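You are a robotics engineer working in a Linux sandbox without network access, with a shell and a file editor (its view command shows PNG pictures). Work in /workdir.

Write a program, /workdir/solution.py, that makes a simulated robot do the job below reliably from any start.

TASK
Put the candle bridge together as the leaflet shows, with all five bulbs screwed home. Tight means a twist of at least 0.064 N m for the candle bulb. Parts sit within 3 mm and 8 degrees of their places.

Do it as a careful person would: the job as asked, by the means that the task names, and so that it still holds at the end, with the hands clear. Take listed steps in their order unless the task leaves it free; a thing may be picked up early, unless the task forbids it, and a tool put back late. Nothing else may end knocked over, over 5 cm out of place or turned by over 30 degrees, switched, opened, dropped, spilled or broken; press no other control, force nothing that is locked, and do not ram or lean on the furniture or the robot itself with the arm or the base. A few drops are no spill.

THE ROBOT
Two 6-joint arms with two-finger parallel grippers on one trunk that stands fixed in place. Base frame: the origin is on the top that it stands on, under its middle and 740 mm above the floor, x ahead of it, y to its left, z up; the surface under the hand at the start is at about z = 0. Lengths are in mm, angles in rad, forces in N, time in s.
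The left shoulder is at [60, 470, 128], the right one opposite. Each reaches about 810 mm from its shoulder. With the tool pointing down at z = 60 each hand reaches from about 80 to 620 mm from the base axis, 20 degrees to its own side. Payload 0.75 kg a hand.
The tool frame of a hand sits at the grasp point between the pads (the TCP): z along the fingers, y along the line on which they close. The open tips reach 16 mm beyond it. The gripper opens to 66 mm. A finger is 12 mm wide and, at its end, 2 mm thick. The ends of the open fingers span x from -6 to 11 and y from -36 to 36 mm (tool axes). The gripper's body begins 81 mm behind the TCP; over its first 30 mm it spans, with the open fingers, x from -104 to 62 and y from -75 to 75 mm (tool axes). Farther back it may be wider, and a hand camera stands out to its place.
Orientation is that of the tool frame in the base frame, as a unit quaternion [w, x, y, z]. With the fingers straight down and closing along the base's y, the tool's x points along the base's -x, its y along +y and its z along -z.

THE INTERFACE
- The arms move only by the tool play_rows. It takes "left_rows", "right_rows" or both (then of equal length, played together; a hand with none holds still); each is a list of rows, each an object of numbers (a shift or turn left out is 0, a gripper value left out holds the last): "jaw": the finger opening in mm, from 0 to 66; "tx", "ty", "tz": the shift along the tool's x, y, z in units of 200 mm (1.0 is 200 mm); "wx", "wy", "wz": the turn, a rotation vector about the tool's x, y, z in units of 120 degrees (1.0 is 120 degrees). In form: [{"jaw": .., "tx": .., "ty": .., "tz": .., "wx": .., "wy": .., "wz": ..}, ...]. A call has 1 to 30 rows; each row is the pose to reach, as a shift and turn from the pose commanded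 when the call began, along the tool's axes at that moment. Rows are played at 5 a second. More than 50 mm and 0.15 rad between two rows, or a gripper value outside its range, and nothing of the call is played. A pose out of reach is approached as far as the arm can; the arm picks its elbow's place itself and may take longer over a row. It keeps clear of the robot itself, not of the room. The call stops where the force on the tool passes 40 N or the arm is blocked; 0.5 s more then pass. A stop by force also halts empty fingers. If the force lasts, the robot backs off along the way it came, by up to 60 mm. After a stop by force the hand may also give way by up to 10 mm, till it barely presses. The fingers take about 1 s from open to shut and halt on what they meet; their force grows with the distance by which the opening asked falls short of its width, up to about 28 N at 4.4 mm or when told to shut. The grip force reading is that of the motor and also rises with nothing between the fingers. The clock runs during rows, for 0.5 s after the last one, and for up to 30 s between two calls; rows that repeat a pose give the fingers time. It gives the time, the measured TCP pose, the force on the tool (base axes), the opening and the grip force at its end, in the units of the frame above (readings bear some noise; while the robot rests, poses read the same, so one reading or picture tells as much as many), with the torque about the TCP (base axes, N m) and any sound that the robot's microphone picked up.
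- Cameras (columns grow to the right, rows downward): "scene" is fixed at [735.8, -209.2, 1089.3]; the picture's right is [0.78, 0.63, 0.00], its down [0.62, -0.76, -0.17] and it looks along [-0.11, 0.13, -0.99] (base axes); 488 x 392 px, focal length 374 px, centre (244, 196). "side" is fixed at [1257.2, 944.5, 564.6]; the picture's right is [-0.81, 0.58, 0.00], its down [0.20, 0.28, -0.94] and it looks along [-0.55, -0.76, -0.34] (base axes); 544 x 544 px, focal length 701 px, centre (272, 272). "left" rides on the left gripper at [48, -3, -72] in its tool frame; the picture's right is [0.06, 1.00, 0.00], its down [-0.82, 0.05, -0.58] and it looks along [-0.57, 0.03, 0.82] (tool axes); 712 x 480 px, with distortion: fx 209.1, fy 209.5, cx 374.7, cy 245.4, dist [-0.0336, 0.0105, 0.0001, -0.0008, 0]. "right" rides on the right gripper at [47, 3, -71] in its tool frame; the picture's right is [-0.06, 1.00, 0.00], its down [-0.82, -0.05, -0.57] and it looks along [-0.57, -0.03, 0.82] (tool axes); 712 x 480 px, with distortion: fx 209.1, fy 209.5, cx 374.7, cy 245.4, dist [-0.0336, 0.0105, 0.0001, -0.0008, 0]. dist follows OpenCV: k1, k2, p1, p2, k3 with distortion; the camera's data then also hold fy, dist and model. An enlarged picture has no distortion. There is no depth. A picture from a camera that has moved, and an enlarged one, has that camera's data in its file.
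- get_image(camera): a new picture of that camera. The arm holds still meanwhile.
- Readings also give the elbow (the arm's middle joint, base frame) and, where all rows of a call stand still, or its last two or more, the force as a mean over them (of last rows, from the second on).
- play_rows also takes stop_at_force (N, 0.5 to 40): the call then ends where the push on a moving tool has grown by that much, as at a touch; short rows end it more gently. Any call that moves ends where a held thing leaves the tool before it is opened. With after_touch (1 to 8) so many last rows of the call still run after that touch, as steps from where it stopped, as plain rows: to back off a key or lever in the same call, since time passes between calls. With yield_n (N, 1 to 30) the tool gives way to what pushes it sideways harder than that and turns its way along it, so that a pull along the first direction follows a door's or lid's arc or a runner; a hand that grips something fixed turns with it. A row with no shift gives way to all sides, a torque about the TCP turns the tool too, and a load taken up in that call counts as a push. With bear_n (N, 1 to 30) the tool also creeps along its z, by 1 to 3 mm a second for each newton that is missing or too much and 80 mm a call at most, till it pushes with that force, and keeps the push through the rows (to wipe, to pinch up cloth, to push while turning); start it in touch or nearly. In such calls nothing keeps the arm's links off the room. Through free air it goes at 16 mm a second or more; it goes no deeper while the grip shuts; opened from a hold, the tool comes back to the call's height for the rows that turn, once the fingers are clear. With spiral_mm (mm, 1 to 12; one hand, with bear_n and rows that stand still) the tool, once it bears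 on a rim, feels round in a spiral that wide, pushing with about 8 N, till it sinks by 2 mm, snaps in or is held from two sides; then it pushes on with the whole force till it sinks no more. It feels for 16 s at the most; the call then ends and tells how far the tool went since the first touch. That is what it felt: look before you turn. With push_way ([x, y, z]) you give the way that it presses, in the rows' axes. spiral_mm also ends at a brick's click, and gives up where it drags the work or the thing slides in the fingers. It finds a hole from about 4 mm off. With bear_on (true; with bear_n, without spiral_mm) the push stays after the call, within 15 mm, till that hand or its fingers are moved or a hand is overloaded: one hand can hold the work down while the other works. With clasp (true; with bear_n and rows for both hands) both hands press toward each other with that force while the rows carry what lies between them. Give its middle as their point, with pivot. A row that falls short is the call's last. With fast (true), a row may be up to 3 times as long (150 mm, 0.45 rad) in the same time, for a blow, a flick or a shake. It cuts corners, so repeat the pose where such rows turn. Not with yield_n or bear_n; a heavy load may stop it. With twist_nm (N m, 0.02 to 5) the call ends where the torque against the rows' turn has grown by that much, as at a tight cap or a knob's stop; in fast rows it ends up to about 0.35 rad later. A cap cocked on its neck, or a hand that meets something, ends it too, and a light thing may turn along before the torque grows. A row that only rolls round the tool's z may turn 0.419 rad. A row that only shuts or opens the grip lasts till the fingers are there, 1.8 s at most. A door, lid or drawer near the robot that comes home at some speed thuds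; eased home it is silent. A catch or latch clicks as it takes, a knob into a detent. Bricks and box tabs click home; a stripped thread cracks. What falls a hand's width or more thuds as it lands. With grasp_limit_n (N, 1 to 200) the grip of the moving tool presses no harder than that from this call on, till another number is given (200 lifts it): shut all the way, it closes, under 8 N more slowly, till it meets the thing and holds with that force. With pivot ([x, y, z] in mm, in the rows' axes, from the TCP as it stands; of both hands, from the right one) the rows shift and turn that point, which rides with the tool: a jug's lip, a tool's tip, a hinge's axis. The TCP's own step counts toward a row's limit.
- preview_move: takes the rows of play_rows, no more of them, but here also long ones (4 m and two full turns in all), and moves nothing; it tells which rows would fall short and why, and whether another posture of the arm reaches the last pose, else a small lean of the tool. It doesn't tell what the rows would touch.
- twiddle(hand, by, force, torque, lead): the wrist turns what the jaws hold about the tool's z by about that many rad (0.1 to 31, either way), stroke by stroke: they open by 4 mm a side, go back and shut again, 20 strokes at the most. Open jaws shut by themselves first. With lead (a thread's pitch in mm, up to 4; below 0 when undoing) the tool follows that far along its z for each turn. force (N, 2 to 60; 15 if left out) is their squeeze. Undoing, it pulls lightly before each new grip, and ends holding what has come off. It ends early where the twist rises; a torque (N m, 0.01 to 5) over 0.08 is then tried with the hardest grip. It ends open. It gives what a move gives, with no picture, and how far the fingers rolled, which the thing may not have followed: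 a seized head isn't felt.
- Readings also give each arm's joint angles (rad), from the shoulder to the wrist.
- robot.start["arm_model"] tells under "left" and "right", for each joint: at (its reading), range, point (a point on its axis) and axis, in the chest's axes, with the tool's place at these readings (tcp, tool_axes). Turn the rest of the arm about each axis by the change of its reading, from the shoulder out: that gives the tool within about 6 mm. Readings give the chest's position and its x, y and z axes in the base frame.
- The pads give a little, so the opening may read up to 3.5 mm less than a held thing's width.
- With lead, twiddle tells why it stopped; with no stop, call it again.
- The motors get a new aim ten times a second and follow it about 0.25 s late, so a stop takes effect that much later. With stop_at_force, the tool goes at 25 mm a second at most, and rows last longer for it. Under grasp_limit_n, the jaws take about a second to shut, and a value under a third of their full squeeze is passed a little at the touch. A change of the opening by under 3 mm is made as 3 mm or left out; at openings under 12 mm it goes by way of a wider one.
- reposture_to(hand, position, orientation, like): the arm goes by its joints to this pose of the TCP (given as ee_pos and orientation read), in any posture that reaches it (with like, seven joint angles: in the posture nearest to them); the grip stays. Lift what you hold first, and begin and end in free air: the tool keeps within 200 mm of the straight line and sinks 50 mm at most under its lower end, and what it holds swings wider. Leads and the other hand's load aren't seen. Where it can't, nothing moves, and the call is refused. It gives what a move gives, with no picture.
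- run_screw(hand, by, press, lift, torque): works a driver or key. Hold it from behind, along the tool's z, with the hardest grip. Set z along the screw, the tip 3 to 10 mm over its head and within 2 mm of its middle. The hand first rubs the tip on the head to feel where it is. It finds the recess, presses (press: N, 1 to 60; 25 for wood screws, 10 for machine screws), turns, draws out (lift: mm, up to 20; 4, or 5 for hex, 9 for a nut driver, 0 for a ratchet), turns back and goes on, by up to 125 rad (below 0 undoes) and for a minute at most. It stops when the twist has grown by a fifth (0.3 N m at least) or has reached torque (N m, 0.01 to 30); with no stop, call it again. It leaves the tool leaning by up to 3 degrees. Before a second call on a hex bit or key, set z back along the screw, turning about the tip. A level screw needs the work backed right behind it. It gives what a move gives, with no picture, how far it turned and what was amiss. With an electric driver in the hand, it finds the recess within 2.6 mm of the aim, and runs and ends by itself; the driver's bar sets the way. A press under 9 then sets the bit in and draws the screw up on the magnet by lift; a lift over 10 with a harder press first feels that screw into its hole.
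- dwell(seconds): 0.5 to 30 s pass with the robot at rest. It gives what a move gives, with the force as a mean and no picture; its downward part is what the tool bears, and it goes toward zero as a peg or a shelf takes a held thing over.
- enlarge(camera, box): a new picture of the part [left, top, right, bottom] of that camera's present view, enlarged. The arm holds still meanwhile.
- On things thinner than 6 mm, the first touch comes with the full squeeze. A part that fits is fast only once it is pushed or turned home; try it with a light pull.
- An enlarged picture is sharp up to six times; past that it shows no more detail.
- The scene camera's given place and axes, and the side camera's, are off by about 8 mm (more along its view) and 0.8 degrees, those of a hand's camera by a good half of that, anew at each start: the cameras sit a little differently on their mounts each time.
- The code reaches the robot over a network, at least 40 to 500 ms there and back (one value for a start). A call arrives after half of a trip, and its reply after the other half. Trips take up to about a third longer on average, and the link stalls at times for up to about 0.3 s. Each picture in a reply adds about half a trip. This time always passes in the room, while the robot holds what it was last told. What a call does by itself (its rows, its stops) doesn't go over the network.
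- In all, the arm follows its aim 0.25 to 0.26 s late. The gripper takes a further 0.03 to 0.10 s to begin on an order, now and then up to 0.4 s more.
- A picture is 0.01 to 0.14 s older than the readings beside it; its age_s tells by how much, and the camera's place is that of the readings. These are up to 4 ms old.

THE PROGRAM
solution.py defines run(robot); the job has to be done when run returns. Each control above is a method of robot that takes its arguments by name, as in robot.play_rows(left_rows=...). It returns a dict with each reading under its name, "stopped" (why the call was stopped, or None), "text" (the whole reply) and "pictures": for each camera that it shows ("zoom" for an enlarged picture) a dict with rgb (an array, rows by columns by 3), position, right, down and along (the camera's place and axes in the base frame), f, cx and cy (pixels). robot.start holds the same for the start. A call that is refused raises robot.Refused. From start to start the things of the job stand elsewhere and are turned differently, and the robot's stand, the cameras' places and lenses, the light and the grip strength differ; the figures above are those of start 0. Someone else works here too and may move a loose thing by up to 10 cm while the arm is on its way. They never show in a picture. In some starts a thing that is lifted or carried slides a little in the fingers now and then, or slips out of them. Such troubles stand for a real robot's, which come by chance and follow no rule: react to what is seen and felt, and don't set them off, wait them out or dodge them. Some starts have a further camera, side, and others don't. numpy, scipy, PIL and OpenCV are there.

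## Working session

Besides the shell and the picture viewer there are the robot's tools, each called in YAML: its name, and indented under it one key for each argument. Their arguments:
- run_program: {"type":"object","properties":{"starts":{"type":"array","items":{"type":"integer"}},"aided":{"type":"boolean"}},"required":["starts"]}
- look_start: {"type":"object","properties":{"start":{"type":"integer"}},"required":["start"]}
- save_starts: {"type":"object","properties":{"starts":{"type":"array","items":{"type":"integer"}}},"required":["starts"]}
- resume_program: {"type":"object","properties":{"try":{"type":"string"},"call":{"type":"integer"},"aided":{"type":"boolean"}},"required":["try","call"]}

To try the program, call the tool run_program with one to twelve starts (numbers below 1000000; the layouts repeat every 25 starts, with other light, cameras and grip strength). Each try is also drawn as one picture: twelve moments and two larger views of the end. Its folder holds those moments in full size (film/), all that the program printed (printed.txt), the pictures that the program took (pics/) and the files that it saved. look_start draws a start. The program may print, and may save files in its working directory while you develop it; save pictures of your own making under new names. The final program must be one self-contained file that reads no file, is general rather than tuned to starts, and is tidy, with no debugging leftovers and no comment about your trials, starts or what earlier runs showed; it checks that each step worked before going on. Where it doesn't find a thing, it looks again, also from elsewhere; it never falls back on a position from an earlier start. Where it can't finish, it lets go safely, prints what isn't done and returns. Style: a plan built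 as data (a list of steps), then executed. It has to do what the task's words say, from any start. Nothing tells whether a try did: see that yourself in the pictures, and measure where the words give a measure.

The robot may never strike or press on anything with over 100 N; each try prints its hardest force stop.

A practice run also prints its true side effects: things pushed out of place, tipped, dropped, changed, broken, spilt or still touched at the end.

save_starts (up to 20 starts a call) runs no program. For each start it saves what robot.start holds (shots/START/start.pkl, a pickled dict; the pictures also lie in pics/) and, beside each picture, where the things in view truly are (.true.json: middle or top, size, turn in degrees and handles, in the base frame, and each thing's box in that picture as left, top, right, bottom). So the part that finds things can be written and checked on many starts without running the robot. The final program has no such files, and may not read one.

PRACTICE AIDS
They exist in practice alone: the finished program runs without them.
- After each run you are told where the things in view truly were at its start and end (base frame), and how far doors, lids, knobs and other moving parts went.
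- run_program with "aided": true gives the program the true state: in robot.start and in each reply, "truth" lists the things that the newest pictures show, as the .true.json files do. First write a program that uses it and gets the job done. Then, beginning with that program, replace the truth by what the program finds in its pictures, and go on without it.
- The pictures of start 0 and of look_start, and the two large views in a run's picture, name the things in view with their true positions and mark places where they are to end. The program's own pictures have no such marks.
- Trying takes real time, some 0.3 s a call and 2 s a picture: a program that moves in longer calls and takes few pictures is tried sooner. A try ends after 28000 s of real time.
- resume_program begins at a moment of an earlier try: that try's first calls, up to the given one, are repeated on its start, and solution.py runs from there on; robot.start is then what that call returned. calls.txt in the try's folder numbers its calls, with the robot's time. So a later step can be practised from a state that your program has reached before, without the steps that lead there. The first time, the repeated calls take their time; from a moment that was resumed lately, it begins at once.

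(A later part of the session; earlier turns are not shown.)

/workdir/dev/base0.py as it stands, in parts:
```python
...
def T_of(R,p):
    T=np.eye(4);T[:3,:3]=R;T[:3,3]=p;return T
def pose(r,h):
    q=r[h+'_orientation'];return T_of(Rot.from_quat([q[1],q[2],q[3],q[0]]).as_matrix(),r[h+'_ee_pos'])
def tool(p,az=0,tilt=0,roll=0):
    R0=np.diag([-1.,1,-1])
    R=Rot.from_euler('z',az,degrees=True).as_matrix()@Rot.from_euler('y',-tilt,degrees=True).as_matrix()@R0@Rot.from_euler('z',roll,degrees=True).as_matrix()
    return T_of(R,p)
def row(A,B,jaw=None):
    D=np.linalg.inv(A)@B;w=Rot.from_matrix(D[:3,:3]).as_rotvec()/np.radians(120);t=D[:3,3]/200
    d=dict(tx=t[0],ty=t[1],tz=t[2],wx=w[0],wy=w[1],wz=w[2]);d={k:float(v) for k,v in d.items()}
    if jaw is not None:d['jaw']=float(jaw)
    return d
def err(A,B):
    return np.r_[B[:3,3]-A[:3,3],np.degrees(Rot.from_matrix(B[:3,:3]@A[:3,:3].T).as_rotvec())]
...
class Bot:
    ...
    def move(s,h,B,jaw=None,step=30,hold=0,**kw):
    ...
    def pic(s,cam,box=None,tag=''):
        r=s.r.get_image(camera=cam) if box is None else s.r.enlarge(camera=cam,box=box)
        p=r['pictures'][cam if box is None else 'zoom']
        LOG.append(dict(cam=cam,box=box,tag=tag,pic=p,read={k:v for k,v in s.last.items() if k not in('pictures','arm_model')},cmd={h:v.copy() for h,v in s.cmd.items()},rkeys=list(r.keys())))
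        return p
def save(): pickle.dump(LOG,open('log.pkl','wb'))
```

View /workdir/m.png

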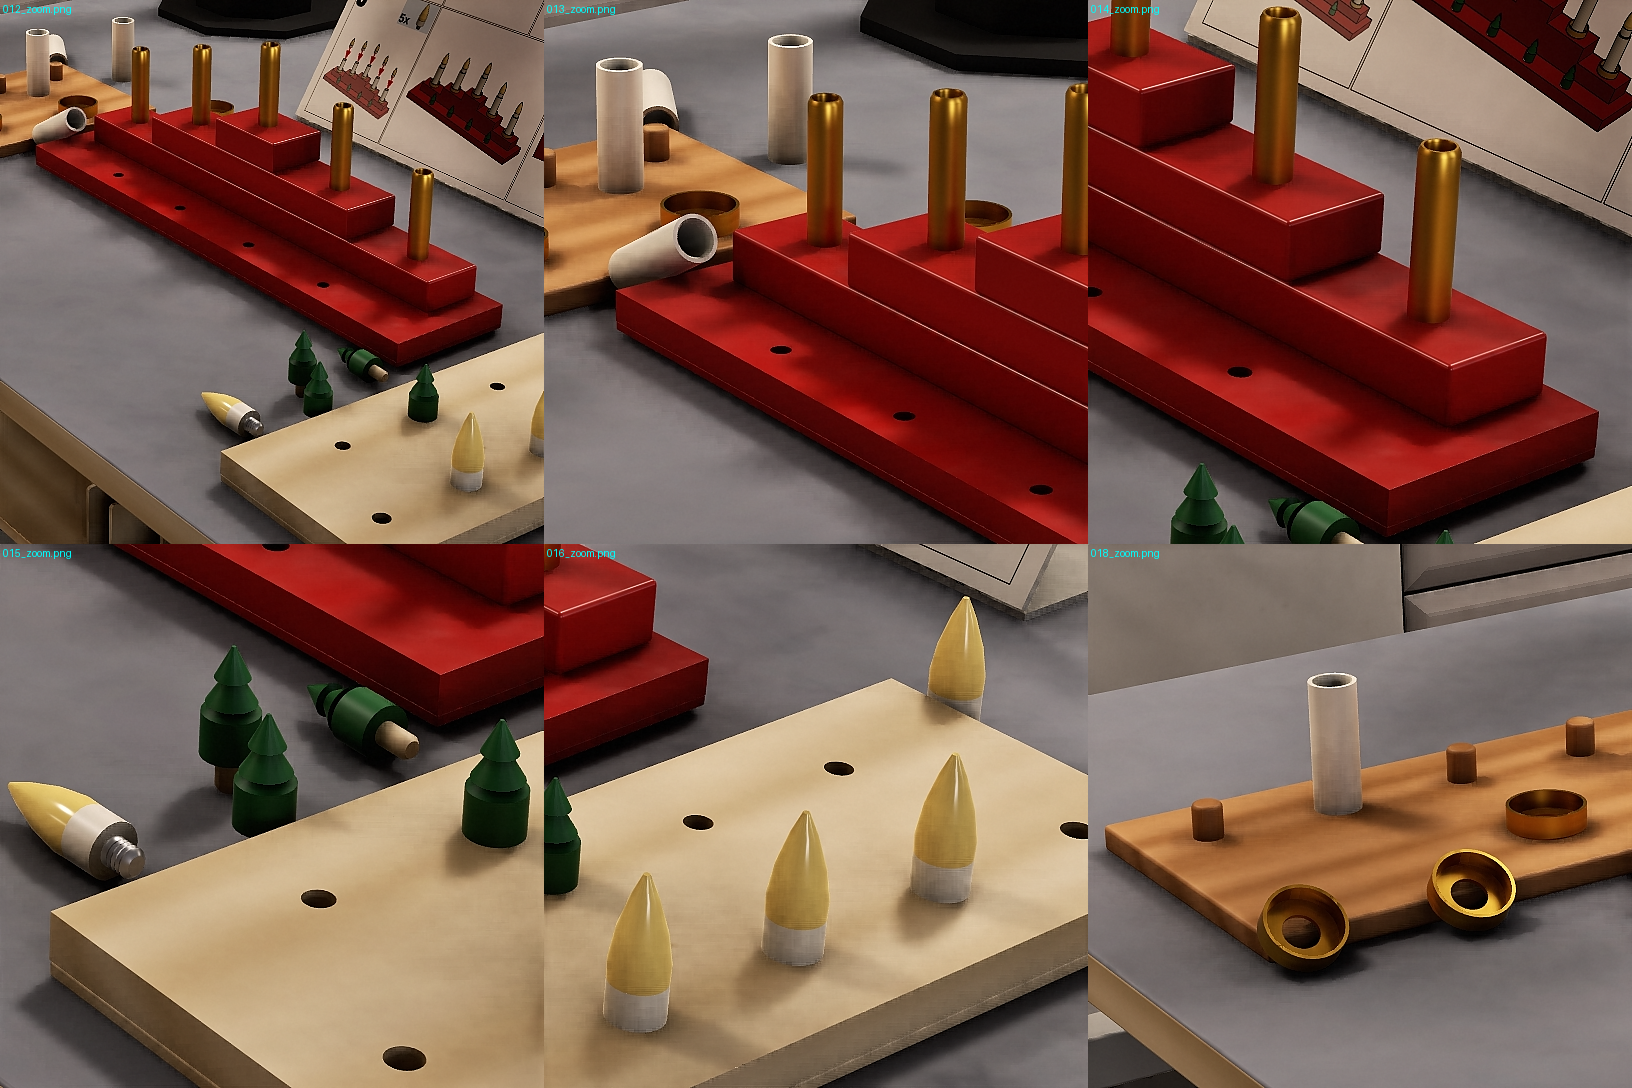

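View /workdir/m2.png

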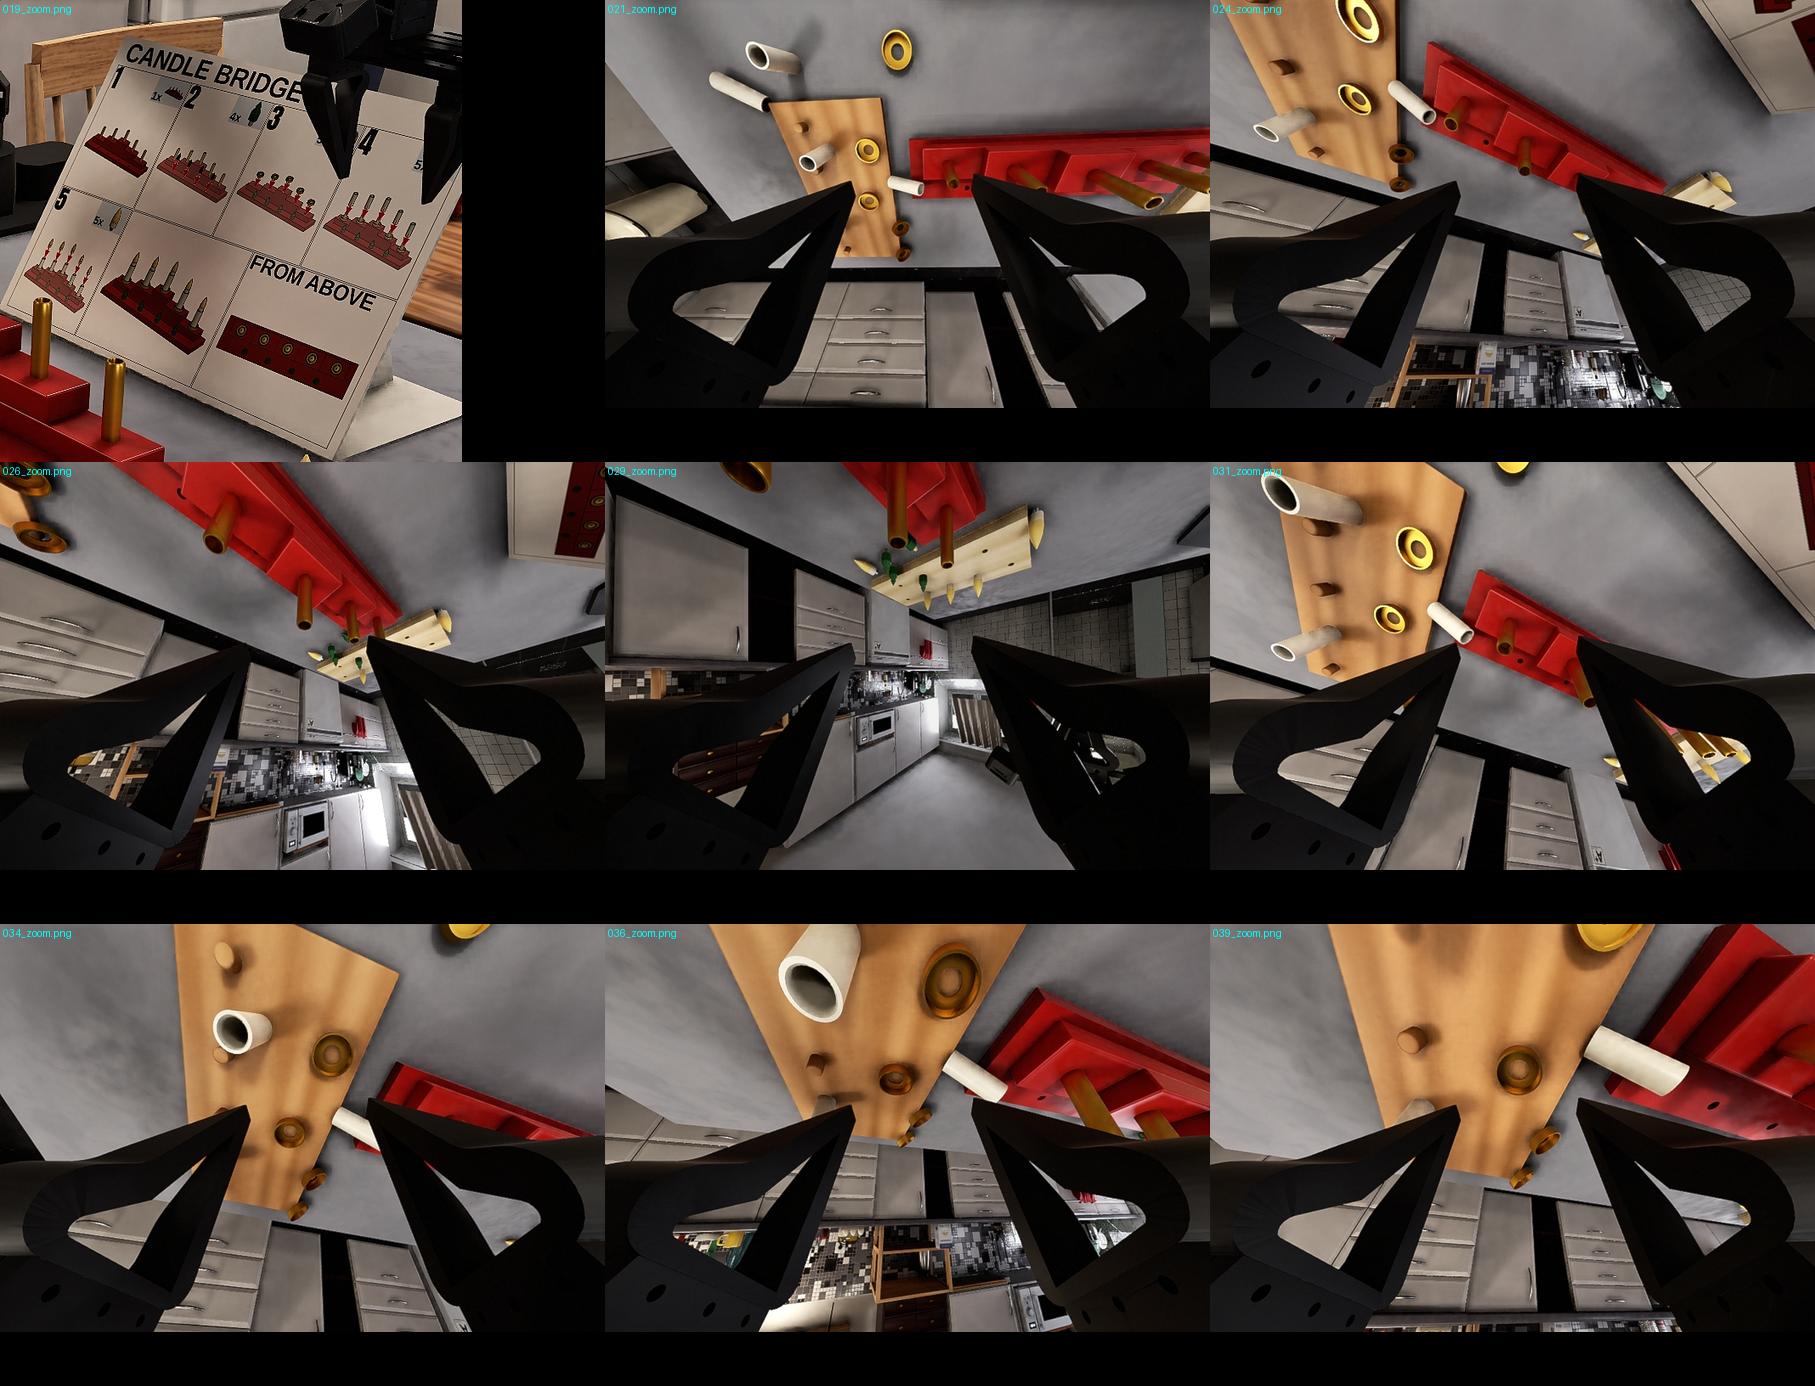

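```bash
cd /workdir; cat > dev/fit0.py <<'E'
import numpy as np,json
from scipy.optimize import least_squares
from scipy.spatial.transform import Rotation as Rot
np.set_printoptions(precision=2,suppress=True,linewidth=160)
C={k:json.load(open(f'runs/004_start0/pics/0{k}_zoom.json')) for k in(12,13,14,15,16,18)}
def proj(k,X,c):
    j=C[k];R=np.array([j['right'],j['down'],j['along']]);R=R@Rot.from_rotvec(c[:3]/1000).as_matrix()
    x=R@(np.array(X)+[460,0,0]-np.array(j['position'])-c[3:6]);return np.array([j['f']*x[0]/x[2]+j['cx'],j['f']*x[1]/x[2]+j['cy']])
names='h0 z1 z2 z3 xf xb l1 l2 l3 px sp hx hy0 hy1 t1 t2 zb'.split()
def pts(p):
    h0,z1,z2,z3,xf,xb,l1,l2,l3,px,sp,hx,hy0,hy1,t1,t2,zb=p
    return [(14,(xf,l1,z1),(363,366)),(14,(xb,l1,z1),(458,334)),(14,(xf,l1,h0),(362,427)),(14,(xb,l1,h0),(455,393)),(14,(50,220,h0),(302,489)),(14,(-50,220,h0),(511,411)),(14,(50,220,zb),(300,535)),(14,(-50,220,zb),(508,458)),
    (14,(xf,l2,z2),(201,222)),(14,(xb,l2,z2),(296,193)),(14,(xf,l2,z1),(201,283)),(14,(xf,l3,z3),(53,92)),(14,(xb,l3,z3),(146,66)),(14,(px,2*sp,t1),(351,146)),(14,(px,sp,t2),(193,14)),(14,(hx,hy1,h0),(152,372)),
    (13,(50,-220,h0),(73,289)),(13,(xf,-l1,z1),(190,231)),(13,(px,-2*sp,t1),(281,99)),(13,(px,-sp,t2),(405,94)),(13,(hx,-hy1,h0),(237,350)),(13,(hx,-hy0,h0),(361,416)),(13,(hx,hy0,h0),(497,490)),(13,(xf,-l2,z2),(305,232)),(13,(xf,-l3,z3),(432,232)),(12,(px,0,157),(270,45)),(12,(hx,hy0,h0),(248,244.5)),(14,(px,2*sp,z1),(342,314))]
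def res(v):
    r=np.concatenate([proj(k,X,v[:6])-u for k,X,u in pts(v[6:])]);return np.r_[r,v[:3]/14,v[3:6]/8,(v[-1]-0)/1]
s=least_squares(res,np.r_[np.zeros(6),22,47,72,97,5,-45,200,120,40,-20,80,28,40,120,107,132,0])
print(s.x[:6],dict(zip(names,s.x[6:].round(1).tolist())));print(s.fun)
np.save('dev/side0.npy',s.x[:6])
E
python3 dev/fit0.py
```

```text
[-12.78   5.68   5.28  -3.16  -0.74  -3.12] {'h0': 20.3, 'z1': 43.8, 'z2': 68.0, 'z3': 92.0, 'xf': 3.3, 'xb': -42.3, 'l1': 199.9, 'l2': 117.2, 'l3': 34.9, 'px': -19.6, 'sp': 82.6, 'hx': 31.7, 'hy0': 41.8, 'hy1': 125.2, 't1': 107.8, 't2': 131.9, 'zb': 2.0}
[ 1.49  0.36  0.5  -1.07 -1.95  1.4  -1.5   0.92  0.38 -0.7   0.71 -1.69 -0.82  2.19 -0.47 -1.59  1.57  0.02 -0.24 -0.11 -1.67  0.92  1.7  -1.55  0.88 -1.
  1.2   0.2  -0.13 -0.49  0.1  -0.56 -0.01  1.42 -0.45 -0.94  0.32 -0.13 -0.4   0.52 -0.2  -0.1  -0.46  0.14 -0.12 -0.87  0.03  0.17  0.31  2.73  0.71 -1.52
  0.44  0.07 -1.33  0.58 -0.91  0.41  0.38 -0.39 -0.09 -0.39  2.01]
```

```bash
cd /workdir; cat >> dev/base0.py <<'E'
UP,OFF,FORE,HAND=305.9,0.1974,300.0,199.6
SH={'right':np.array([59.8,-470,128.]),'left':np.array([59.8,470,128.])}
SG={'right':np.array([1,1,1,1,1,1.]),'left':np.array([-1,1,1,-1,1,-1.])}
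def rz(a):c,s=np.cos(a),np.sin(a);return np.array([[c,-s,0],[s,c,0],[0,0,1]])
def ry(a):c,s=np.cos(a),np.sin(a);return np.array([[c,0,s],[0,1,0],[-s,0,c]])
def fk(h,q):
    A=rz(q[0]);e=SH[h]+A@ry(q[1]+OFF)@[0,0,UP];F=A@ry(q[1]+q[2]);w=e+F@[0,0,FORE]
    R=F@rz(q[3])@ry(q[4])@rz(q[5]);return T_of(R,w+R[:,2]*HAND)
def ik(h,T):
    w=T[:3,3]-T[:3,2]*HAND-SH[h];q0=np.arctan2(w[1],w[0]);d=np.linalg.norm(w)
    bend=np.arccos((d*d-UP*UP-FORE*FORE)/(2*UP*FORE));up=np.arctan2(np.hypot(w[0],w[1]),w[2])-np.arctan2(FORE*np.sin(bend),UP+FORE*np.cos(bend))
    q1=up-OFF;q2=bend+OFF;M=(rz(q0)@ry(q1+q2)).T@T[:3,:3]
    return np.array([q0,q1,q2,np.arctan2(M[1,2],M[0,2]),np.arccos(M[2,2]),np.arctan2(M[2,1],-M[2,0])])
def joints(r,h): return np.array(r[h+'_joint angles'])[[0,1,3,4,5,6]]*SG[h]
E
cat dev/base0.py > solution.py; cat >> solution.py <<'E'
def run(robot):
    b=Bot(robot);h='right';D=[]
    def rep(tag):
        r=b.last;qc=ik(h,b.cmd[h]);q=joints(r,h)
        D.append((tag,r['t'],qc,q,b.cmd[h].copy(),pose(r,h),r[h+'_force'],r[h+'_torque']))
        print(tag,r['t'],err(b.cmd[h],pose(r,h)),((q-qc)*1000).round(0),r[h+'_force'])
    print(err(fk(h,joints(b.last,h)),pose(b.last,h)),err(fk('left',joints(b.last,'left')),pose(b.last,'left')))
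    b.move('left',tool([330,300,270]))
    T=tool([430,-120,190],40,10)
    b.move(h,T);rep('arr')
    for k in range(5): b.last=robot.dwell(seconds=[.5,1,2,4,8][k]);rep('dwell')
    q=ik(h,T)
    for j in range(6):
        for d in [4]*6+[-4]*12+[4]*6:
            q=q.copy();q[j]+=d/1000*(1 if j<3 else 2.5);b.move(h,fk(h,q));rep(f'j{j} {d}')
    pickle.dump(D,open('D.pkl','wb'))
E
```

```text
(no output)
```

run_program:
  starts: [0]

```text
start 0: the program ran to its end; ended at 184 s after 151 calls; force stops 0; side effects: none; picture: runs/005_start0/film.png
truly, at the start (base frame, mm): candle bridge middle [460.0, 0.0, 79.0], turned 90.0 degrees; drip cup middle [662.0, -250.0, 15.0], turned 31.0 degrees; candle sleeve middle [343.0, -444.0, 10.0], turned 150.0 degrees; drip cup middle [584.0, -248.0, 14.0], turned 147.0 degrees; candle sleeve middle [579.0, -375.0, 42.0], turned 90.0 degrees; drip cup middle [515.0, -300.0, 18.0], turned 90.0 degrees; candle sleeve middle [480.0, -230.0, 28.0], turned -3.0 degrees; drip cup middle [423.0, -284.0, 18.0], turned -152.0 degrees; candle sleeve middle [423.0, -350.0, 42.0], turned 176.0 degrees; drip cup middle [309.0, -228.0, 6.0], turned -8.0 degrees; candle sleeve middle [314.0, -366.0, 30.0], turned 178.0 degrees; wooden tree middle [582.0, 207.0, 24.0], turned 65.0 degrees; wooden tree middle [561.0, 294.0, 32.0], turned 88.0 degrees; wooden tree middle [532.0, 209.0, 9.0], turned -2.0 degrees; wooden tree middle [601.0, 244.0, 24.0], turned -101.0 degrees; candle bulb middle [642.0, 209.0, 9.0], turned 1.0 degrees
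truly, at the end (base frame, mm): candle bridge middle [460.0, 0.0, 79.0], turned 90.0 degrees; drip cup middle [662.0, -250.0, 15.0], turned 31.0 degrees; candle sleeve middle [343.0, -444.0, 10.0], turned 150.0 degrees; drip cup middle [584.0, -248.0, 14.0], turned 147.0 degrees; candle sleeve middle [579.0, -375.0, 42.0], turned 90.0 degrees; drip cup middle [515.0, -300.0, 18.0], turned 90.0 degrees; candle sleeve middle [480.0, -230.0, 28.0], turned -3.0 degrees; drip cup middle [423.0, -284.0, 18.0], turned -152.0 degrees; candle sleeve middle [423.0, -350.0, 42.0], turned 176.0 degrees; drip cup middle [309.0, -228.0, 6.0], turned -8.0 degrees; candle sleeve middle [314.0, -366.0, 30.0], turned 178.0 degrees; wooden tree middle [582.0, 207.0, 24.0], turned 65.0 degrees; wooden tree middle [561.0, 294.0, 32.0], turned 88.0 degrees; wooden tree middle [532.0, 209.0, 9.0], turned -2.0 degrees; wooden tree middle [601.0, 244.0, 24.0], turned -101.0 degrees; candle bulb middle [642.0, 209.0, 9.0], turned 1.0 degrees
6.  3. -1.] [-2.7, -2.8, -1.9]
j4 4 155.4 [ 0.48  1.14 -0.76  0.29  0.29 -0.04] [-1.  4. -3.  6. -2. -1.] [1.0, 0.7, 0.5]
j4 4 156.6 [ 0.8   1.3  -0.8   0.46  0.15 -0.03] [-1.  4. -3.  6. -5. -1.] [3.5, 2.2, 1.6]
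j5 4 157.8 [-0.5   1.3  -1.1   0.31  0.32  0.39] [-1.  4. -3.  9. -1. -8.] [1.4, 1.2, 1.1]
j5 4 159.0 [-0.2   0.8  -1.2   0.17  0.25  0.33] [-1.  4. -1.  8. -1. -5.] [-1.2, -1.3, -0.3]
j5 4 160.0 [-0.7   1.3  -1.2   0.29  0.37  0.7 ] [ -1.   4.  -1.  11.  -1. -15.] [1.2, 1.1, 0.3]
j5 4 161.2 [-0.3   0.9  -1.2   0.15  0.31  0.64] [ -1.   4.  -1.   8.  -1. -13.] [1.3, 0.0, -0.2]
j5 4 162.3 [-0.6   1.3  -1.2   0.32  0.35  0.72] [ -1.   4.  -1.  11.  -1. -15.] [-0.8, -0.5, -0.1]
j5 4 163.4 [ 0.    0.8  -1.3   0.19  0.29  0.55] [ -1.   4.  -1.   8.  -1. -12.] [-0.3, -0.6, -0.4]
j5 -4 164.6 [ 0.    0.8  -1.3   0.26  0.35 -0.01] [-1.  4. -1.  8. -0. -2.] [-0.9, -0.7, -1.0]
j5 -4 165.6 [-0.1   0.7  -1.3   0.25  0.24 -0.19] [-1.  4. -1.  8. -0.  2.] [0.3, 0.3, 0.5]
j5 -4 166.7 [-0.1   0.6  -1.3   0.25  0.39 -0.28] [-1.  4. -1.  8. -0.  4.] [-0.2, 0.2, -0.7]
j5 -4 167.8 [-0.2   0.5  -1.3   0.18  0.38 -0.24] [-1.  4. -1.  8. -0.  3.] [0.9, 1.0, 0.8]
j5 -4 169.0 [-0.2   0.5  -1.4   0.23  0.43 -0.44] [-1.  4. -1.  8. -0.  6.] [1.4, 1.1, 0.9]
j5 -4 170.2 [-0.3   0.4  -1.5   0.26  0.47 -0.43] [-1.  4. -1.  8.  2.  6.] [-0.4, -0.9, -0.8]
j5 -4 171.3 [-0.4   0.3  -1.5   0.18  0.44 -0.25] [-1.  4. -1.  8.  2.  2.] [0.0, 0.1, 0.3]
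j5 -4 172.4 [-0.5   0.3  -1.5   0.19  0.6  -0.45] [-1.  4. -1.  8.  2.  7.] [-0.9, -1.0, -0.6]
j5 -4 173.5 [-0.6   0.2  -1.6   0.14  0.47 -0.19] [-1.  4. -1.  8.  4.  1.] [-2.2, -2.0, -1.1]
j5 -4 174.5 [-0.6   0.3  -1.5   0.18  0.52 -0.4 ] [-1.  4. -1.  8.  4.  7.] [-1.9, -2.0, -1.6]
j5 -4 175.6 [-0.5   0.3  -1.5   0.1   0.49 -0.1 ] [-1.  4. -1.  8.  4.  2.] [-2.1, -1.4, -0.8]
j5 -4 176.7 [-0.5   0.3  -1.5   0.14  0.53 -0.31] [-1.  4. -3.  8.  4.  5.] [-3.3, -2.2, -1.2]
j5 4 177.7 [-0.8   0.   -1.5   0.03  0.58  0.26] [-1.  4. -3.  8.  6. -7.] [-3.1, -3.7, -2.6]
j5 4 178.8 [-1.1   0.1  -0.2   0.1   0.59  0.22] [-1.  4. -7.  9. 11. -7.] [-5.3, -4.7, -2.2]
j5 4 179.9 [-1.    0.1  -0.1   0.03  0.52  0.78] [ -1.   4.  -7.   9.  11. -15.] [-5.5, -4.9, -2.3]
j5 4 181.0 [-1.    0.2   0.3   0.09  0.66  0.39] [-1.  4. -8.  9. 13. -9.] [-5.9, -5.6, -2.8]
j5 4 182.1 [-0.9   0.1   0.6   0.1   0.53  0.23] [ -1.   6. -10.   8.  13.  -5.] [-3.4, -2.2, -0.7]
j5 4 183.3 [-0.4   0.4   0.7   0.09  0.37  0.43] [ -1.   6. -10.   8.  11. -10.] [-1.3, 0.2, 0.6]
```

```bash
cd /workdir; head -32 runs/005_start0/printed.txt; python3 -c "import matplotlib; print(matplotlib.__version__)"; python3 -c "import numba" ; which gcc g++
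```

```text
[ 0.37 -0.19 -0.38 -0.09 -0.05 -0.09] [ 0.06  0.18  0.24  0.03  0.   -0.06]
arr 4.3 [-4.1  -0.8   1.5   0.13  0.41 -0.19] [  2. -10.  11.   6.   4.   6.] [-5.2, -3.0, -1.4]
dwell 5.8 [-4.2  -0.3   1.1   0.3   0.59 -0.06] [ 2. -8. 11.  9.  2.  4.] [-3.6, -4.9, -1.5]
dwell 7.7 [-3.9  -0.1   1.    0.34  0.49 -0.06] [ 1. -8.  9.  9.  2.  4.] [-5.0, -3.9, -1.2]
dwell 10.6 [-3.6   0.    1.1   0.34  0.49 -0.06] [ 1. -8.  9.  9.  2.  4.] [-3.2, -3.7, -0.5]
dwell 15.6 [-3.3   0.    1.    0.34  0.49 -0.06] [ 1. -6.  7.  9.  2.  4.] [-1.7, -1.6, -0.2]
dwell 24.4 [-2.8   0.2   0.8   0.34  0.49 -0.06] [ 1. -4.  6.  9.  2.  2.] [-1.7, -1.8, -0.1]
j0 4 25.5 [-1.4  -1.28  0.8   0.34  0.49 -0.29] [-3. -4.  6.  9.  2.  1.] [-1.3, -0.4, 0.4]
j0 4 26.6 [ 0.01 -2.65  0.8   0.34  0.48 -0.48] [-7. -4.  6.  9.  2.  1.] [-1.8, -1.5, 0.3]
j0 4 27.7 [ 0.53 -3.02  0.8   0.44  0.51 -0.59] [-10.  -4.   6.   9.   2.   1.] [-1.6, -2.1, -0.7]
j0 4 28.8 [ 1.65 -3.18  1.    0.39  0.24 -0.48] [-10.  -4.   4.   9.  -1.  -3.] [0.6, -0.6, 1.3]
j0 4 30.1 [ 1.67 -3.03  0.8   0.47  0.26 -0.34] [-11.  -4.   4.   9.  -1.  -3.] [0.7, 0.1, 1.0]
j0 4 31.1 [ 1.31 -3.08  0.8   0.42  0.36 -0.42] [-9. -4.  4.  9. -0. -3.] [-4.9, -4.8, -2.5]
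j0 -4 32.2 [-0.13 -1.53  0.9   0.41  0.35 -0.08] [-5. -4.  4.  9. -0. -3.] [-5.3, -4.9, -3.2]
j0 -4 33.3 [-1.45  0.02  0.9   0.41  0.35  0.15] [-1. -3.  4.  9. -0. -3.] [-4.9, -4.2, -2.8]
j0 -4 34.4 [-2.67  1.28  1.    0.31  0.31  0.37] [ 3. -3.  4.  8. -0. -5.] [-2.9, -3.7, -1.0]
j0 -4 35.5 [-2.49  1.45  0.8   0.36  0.22  0.34] [ 1. -3.  4.  8. -1. -5.] [-1.2, -0.8, -0.3]
j0 -4 36.6 [-4.4   1.32  0.8   0.14  0.5   0.57] [ 4. -3.  2.  8.  7. -5.] [-5.5, -6.2, -2.6]
j0 -4 37.8 [-3.9   1.3   0.7   0.16  0.52  0.44] [ 4. -1.  0.  8.  7. -5.] [-4.9, -2.9, -2.2]
j0 -4 38.8 [-4.4   2.18  0.6   0.06  0.48  0.66] [ 6. -1.  0.  8.  7. -5.] [-3.6, -3.9, -1.0]
j0 -4 39.9 [-4.19  2.07  0.8   0.02  0.37  0.37] [ 7. -1. -1.  6.  7. -1.] [-2.9, -2.9, -0.5]
j0 -4 41.0 [-4.17  2.17  0.8   0.04  0.38  0.38] [ 6. -1. -1.  6.  7. -1.] [-3.2, -2.9, -1.0]
j0 -4 42.0 [-2.95  1.17  0.8   0.06  0.39  0.25] [ 3.  1. -3.  6.  7. -1.] [-5.9, -4.2, -3.1]
j0 -4 43.1 [-2.53  1.17  0.6   0.31  0.49  0.14] [ 2.  1. -3. 11.  7. -3.] [-3.1, -3.0, -0.8]
j0 -4 44.3 [-2.69  2.18  0.7   0.46  0.43  0.23] [ 2.  1. -3.  9.  6. -3.] [-1.0, -0.4, 0.4]
j0 4 45.4 [-1.13  0.47  0.6   0.46  0.43 -0.  ] [-2.  1. -3.  9.  6. -3.] [-1.6, -1.4, 0.5]
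j0 4 46.6 [ 0.95 -0.63  0.8   0.5   0.32 -0.2 ] [-6.  1. -3.  9. -0. -3.] [1.6, 0.8, 0.9]
j0 4 47.6 [ 0.53 -2.33  0.3   0.16  0.57 -0.47] [-8.  1. -3.  9.  9. -1.] [-4.5, -5.9, -2.2]
j0 4 48.7 [ 0.81 -1.83  0.5   0.28  0.48 -0.33] [-7.  3. -5.  9.  7. -1.] [-1.0, -0.6, 0.6]
j0 4 49.8 [ 0.9  -1.22  0.5   0.31  0.36 -0.31] [-8.  3. -5.  9.  4. -1.] [2.1, 0.5, 0.9]
j0 4 50.9 [ 1.6  -1.1   0.5   0.45  0.28 -0.39] [-8.  3. -5.  9.  2. -1.] [1.7, 0.2, 1.7]
j1 4 52.0 [ 1.32 -1.27  2.34  0.45  0.18 -0.29] [-8. -1. -3.  9.  2. -1.] [1.2, 1.6, 1.7]Traceback (most recent call last):
  File "<string>", line 1, in <module>
    import matplotlib; print(matplotlib.__version__)
    ^^^^^^^^^^^^^^^^^
ModuleNotFoundError: No module named 'matplotlib'
Traceback (most recent call last):
  File "<string>", line 1, in <module>
    import numba
ModuleNotFoundError: No module named 'numba'
which: no gcc in (/usr/local/sbin:/usr/local/bin:/usr/sbin:/usr/bin:/sbin:/bin)
which: no g++ in (/usr/local/sbin:/usr/local/bin:/usr/sbin:/usr/bin:/sbin:/bin)
```

```bash
cd /workdir; cat > dev/plot.py <<'E'
import numpy as np,cv2
COL=[(0,0,220),(0,150,0),(220,0,0),(0,140,220),(160,0,160),(120,120,0),(0,0,0)]
def plot(panels,out,W=1400,H=170):
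    ims=[]
    for title,curves in panels:
        im=np.full((H,W,3),255,np.uint8)
        xs=np.concatenate([c[0] for c in curves]);ys=np.concatenate([c[1] for c in curves])
        x0,x1,y0,y1=xs.min(),xs.max(),ys.min(),ys.max();y1+=1e-6;m=(y1-y0)*.06;y0-=m;y1+=m
        f=lambda x,y:(int(45+(x-x0)/(x1-x0)*(W-55)),int(H-5-(y-y0)/(y1-y0)*(H-10)))
        st=10**np.floor(np.log10((y1-y0)/2.5));st*=[1,2,5,10][int(np.searchsorted([6,12,30],(y1-y0)/st))]
        for y in np.arange(np.ceil(y0/st),np.floor(y1/st)+1)*st:
            cv2.line(im,f(x0,y),f(x1,y),(215,215,215));cv2.putText(im,'%g'%round(y,4),(0,f(x0,y)[1]+4),0,.4,(0,0,0))
        for k,(x,y) in enumerate(curves):
            p=np.array([f(a,b) for a,b in zip(x,y)]);cv2.polylines(im,[p],False,COL[k%7],1,cv2.LINE_AA)
            for a in p:cv2.circle(im,tuple(a),2,COL[k%7],-1)
        cv2.putText(im,title,(50,14),0,.5,(0,0,0));im[-1]=0;ims.append(im)
    cv2.imwrite(out,np.vstack(ims))
E
cat > dev/a1.py <<'E'
from base0 import *
from plot import plot
D=pickle.load(open('../runs/005_start0/D.pkl','rb'))
qc=np.array([d[2] for d in D]);q=np.array([d[3] for d in D]);qp=np.array([ik('right',d[5]) for d in D]);n=np.arange(len(D))
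plot([(f'j{j}: red cmd, green joint reading, blue from pose',[(n,1000*(a[:,j]-qc[0,j])) for a in(qc,q,qp)]) for j in range(6)],'../m.png')
E
cd dev; python3 a1.py
```

```text
(no output)
```

View /workdir/m.png

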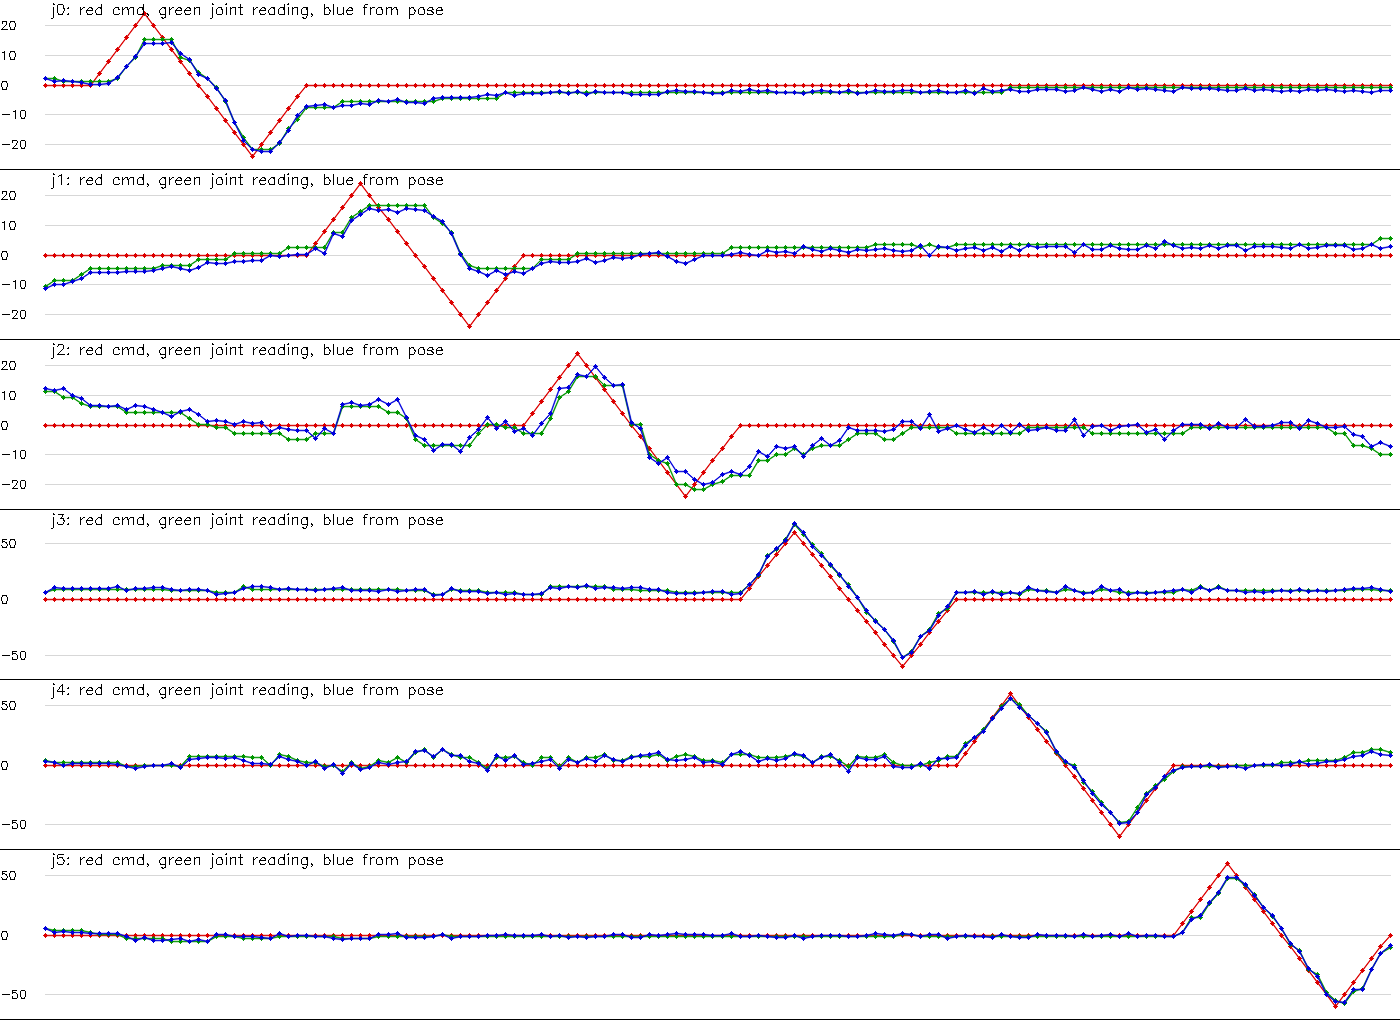

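```bash
cd /workdir; cat dev/base0.py > solution.py; cat >> solution.py <<'E'
def run(robot):
    b=Bot(robot);h='right';D=[];rng=np.random.default_rng(0)
    def rep(tag,T):
        r=b.last;qc=ik(h,b.cmd[h]);q=joints(r,h)
        D.append((tag,r['t'],qc,q,b.cmd[h].copy(),pose(r,h),r[h+'_force'],r[h+'_torque'],T.copy(),r[h+'_elbow']))
    b.move('left',tool([330,300,270]))
    for k,(p,az,tl) in enumerate([([430,-120,190],40,10),([480,-330,130],20,0),([430,-20,230],50,25),([380,-200,200],-30,0)]):
        T=tool(p,az,tl);b.move(h,T);rep('arr',T)
        for i in range(6): b.move(h,T);rep('zero',T)
        for i in range(8):
            C=b.cmd[h].copy();C[:3,3]+=0.7*(T[:3,3]-pose(b.last,h)[:3,3]);b.move(h,C);rep('int',T)
        for i in range(2): b.last=robot.dwell(seconds=1);rep('dw',T)
        for i in range(8):
            C=b.cmd[h].copy();C[2,3]-=3;T[2,3]-=3;b.move(h,C);rep('down',T)
        for i in range(5):
            C=b.cmd[h].copy();C[:3,3]+=0.7*(T[:3,3]-pose(b.last,h)[:3,3]);b.move(h,C);rep('int',T)
    pickle.dump(D,open('D.pkl','wb'))
E
cat > dev/a2.py <<'E'
from base0 import *
from plot import plot
import sys
D=pickle.load(open(f'../runs/{sys.argv[1]}/D.pkl','rb'))
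qc=np.array([d[2] for d in D]);q=np.array([d[3] for d in D]);qp=np.array([ik('right',d[5]) for d in D]);qt=np.array([ik('right',d[8]) for d in D]);n=np.arange(len(D))
e=np.array([d[5][:3,3]-d[8][:3,3] for d in D]);c=np.array([d[4][:3,3]-d[8][:3,3] for d in D])
plot([('pos-target xyz (red green blue)',[(n,e[:,j]) for j in range(3)]),('cmd-target',[(n,c[:,j]) for j in range(3)])]+[(f'j{j}: red cmd, green joint reading, blue from pose',[(n,1000*(a[:,j]-qt[:,j])) for a in(qc,q,qp)]) for j in (0,1,2,3,4)],'../m.png',H=150)
E
```

```text
(no output)
```

run_program:
  starts: [0]

```text
start 0: the program ran to its end; ended at 148 s after 121 calls; force stops 0; side effects: none; picture: runs/006_start0/film.png
truly, at the start (base frame, mm): candle bridge middle [460.0, 0.0, 79.0], turned 90.0 degrees; drip cup middle [662.0, -250.0, 15.0], turned 31.0 degrees; candle sleeve middle [343.0, -444.0, 10.0], turned 150.0 degrees; drip cup middle [584.0, -248.0, 14.0], turned 147.0 degrees; candle sleeve middle [579.0, -375.0, 42.0], turned 90.0 degrees; drip cup middle [515.0, -300.0, 18.0], turned 90.0 degrees; candle sleeve middle [480.0, -230.0, 28.0], turned -3.0 degrees; drip cup middle [423.0, -284.0, 18.0], turned -152.0 degrees; candle sleeve middle [423.0, -350.0, 42.0], turned 176.0 degrees; drip cup middle [309.0, -228.0, 6.0], turned -8.0 degrees; candle sleeve middle [314.0, -366.0, 30.0], turned 178.0 degrees; wooden tree middle [582.0, 207.0, 24.0], turned 65.0 degrees; wooden tree middle [561.0, 294.0, 32.0], turned 88.0 degrees; wooden tree middle [532.0, 209.0, 9.0], turned -2.0 degrees; wooden tree middle [601.0, 244.0, 24.0], turned -101.0 degrees; candle bulb middle [642.0, 209.0, 9.0], turned 1.0 degrees
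truly, at the end (base frame, mm): candle bridge middle [460.0, 0.0, 79.0], turned 90.0 degrees; drip cup middle [662.0, -250.0, 15.0], turned 31.0 degrees; candle sleeve middle [343.0, -444.0, 10.0], turned 150.0 degrees; drip cup middle [584.0, -248.0, 14.0], turned 147.0 degrees; candle sleeve middle [579.0, -375.0, 42.0], turned 90.0 degrees; drip cup middle [515.0, -300.0, 18.0], turned 90.0 degrees; candle sleeve middle [480.0, -230.0, 28.0], turned -3.0 degrees; drip cup middle [423.0, -284.0, 18.0], turned -152.0 degrees; candle sleeve middle [423.0, -350.0, 42.0], turned 176.0 degrees; drip cup middle [309.0, -228.0, 6.0], turned -8.0 degrees; candle sleeve middle [314.0, -366.0, 30.0], turned 178.0 degrees; wooden tree middle [582.0, 207.0, 24.0], turned 65.0 degrees; wooden tree middle [561.0, 294.0, 32.0], turned 88.0 degrees; wooden tree middle [532.0, 209.0, 9.0], turned -2.0 degrees; wooden tree middle [601.0, 244.0, 24.0], turned -101.0 degrees; candle bulb middle [642.0, 209.0, 9.0], turned 1.0 degrees
```

```bash
cd /workdir/dev; python3 a2.py 006_start0
```

```text
(no output)
```

View /workdir/m.png

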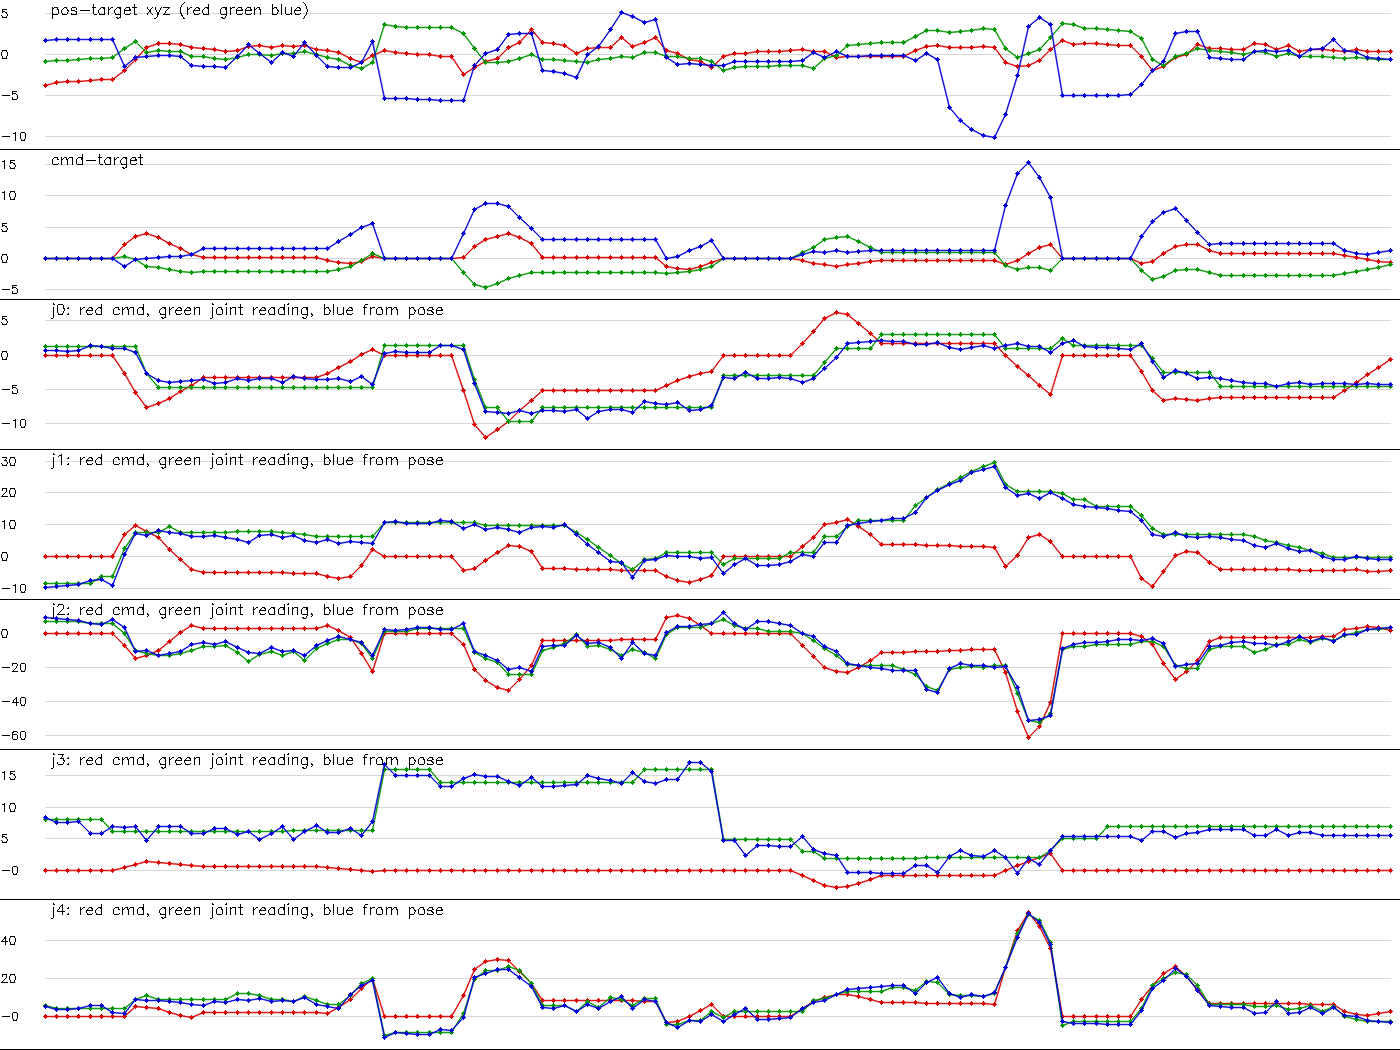

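```bash
cd /workdir; cat >> dev/base0.py <<'E'
def jmove(b,h,T,jaw=None,hold=0):
    q0=ik(h,b.cmd[h]);q1=ik(h,T);n=int(np.ceil(max(np.abs(q1-q0).max()/.08,np.linalg.norm(T[:3,3]-b.cmd[h][:3,3])/25,1)))
    P=[fk(h,q0+(q1-q0)*k/n) for k in range(1,n+1)]+[T]*hold
    for i in range(0,len(P),30):
        c=P[i:i+30];b.last=b.r.play_rows(**{h+'_rows':[row(b.cmd[h],X,jaw) for X in c]});b.cmd[h]=c[-1]
        if b.last['stopped']: print('STOP',b.last['stopped'])
def radial(h,p,tilt=0,roll=0,daz=0):
    return tool(p,np.degrees(np.arctan2(p[1]-SH[h][1],p[0]-SH[h][0]))+daz,tilt,roll)
E
cat dev/base0.py > solution.py; cat >> solution.py <<'E'
def run(robot):
    b=Bot(robot);rng=np.random.default_rng(1)
    park={'right':radial('right',[330,-520,260]),'left':radial('left',[330,520,260])}
    for h in park: jmove(b,h,park[h])
    for h,sg in(('right',-1),('left',1)):
        n=0
        while n<22:
            p=[rng.uniform(400,520),sg*rng.uniform(0,260),rng.uniform(205,250)]
            T=radial(h,p,rng.choice([0,0,10,20,30]),rng.choice([0,0,-40,40,-80,80,-130,130]),rng.uniform(-25,25))
            with np.errstate(all='ignore'): q=ik(h,T)
            if not np.isfinite(q).all() or q[2]<.55 or abs(q[5])>2.8: continue
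            c=T@[48,0,-72,1];d=T[:3,:3]@[-.2,0,.98];g=c[:3]+d*(60-c[2])/d[2]
            if abs(g[0]-460)>130 or abs(g[1])>240: continue
            n+=1;jmove(b,h,T,jaw=40,hold=1);b.pic(h,[0,0,712,480],'br')
        jmove(b,h,park[h])
    save()
E
```

```text
(no output)
```

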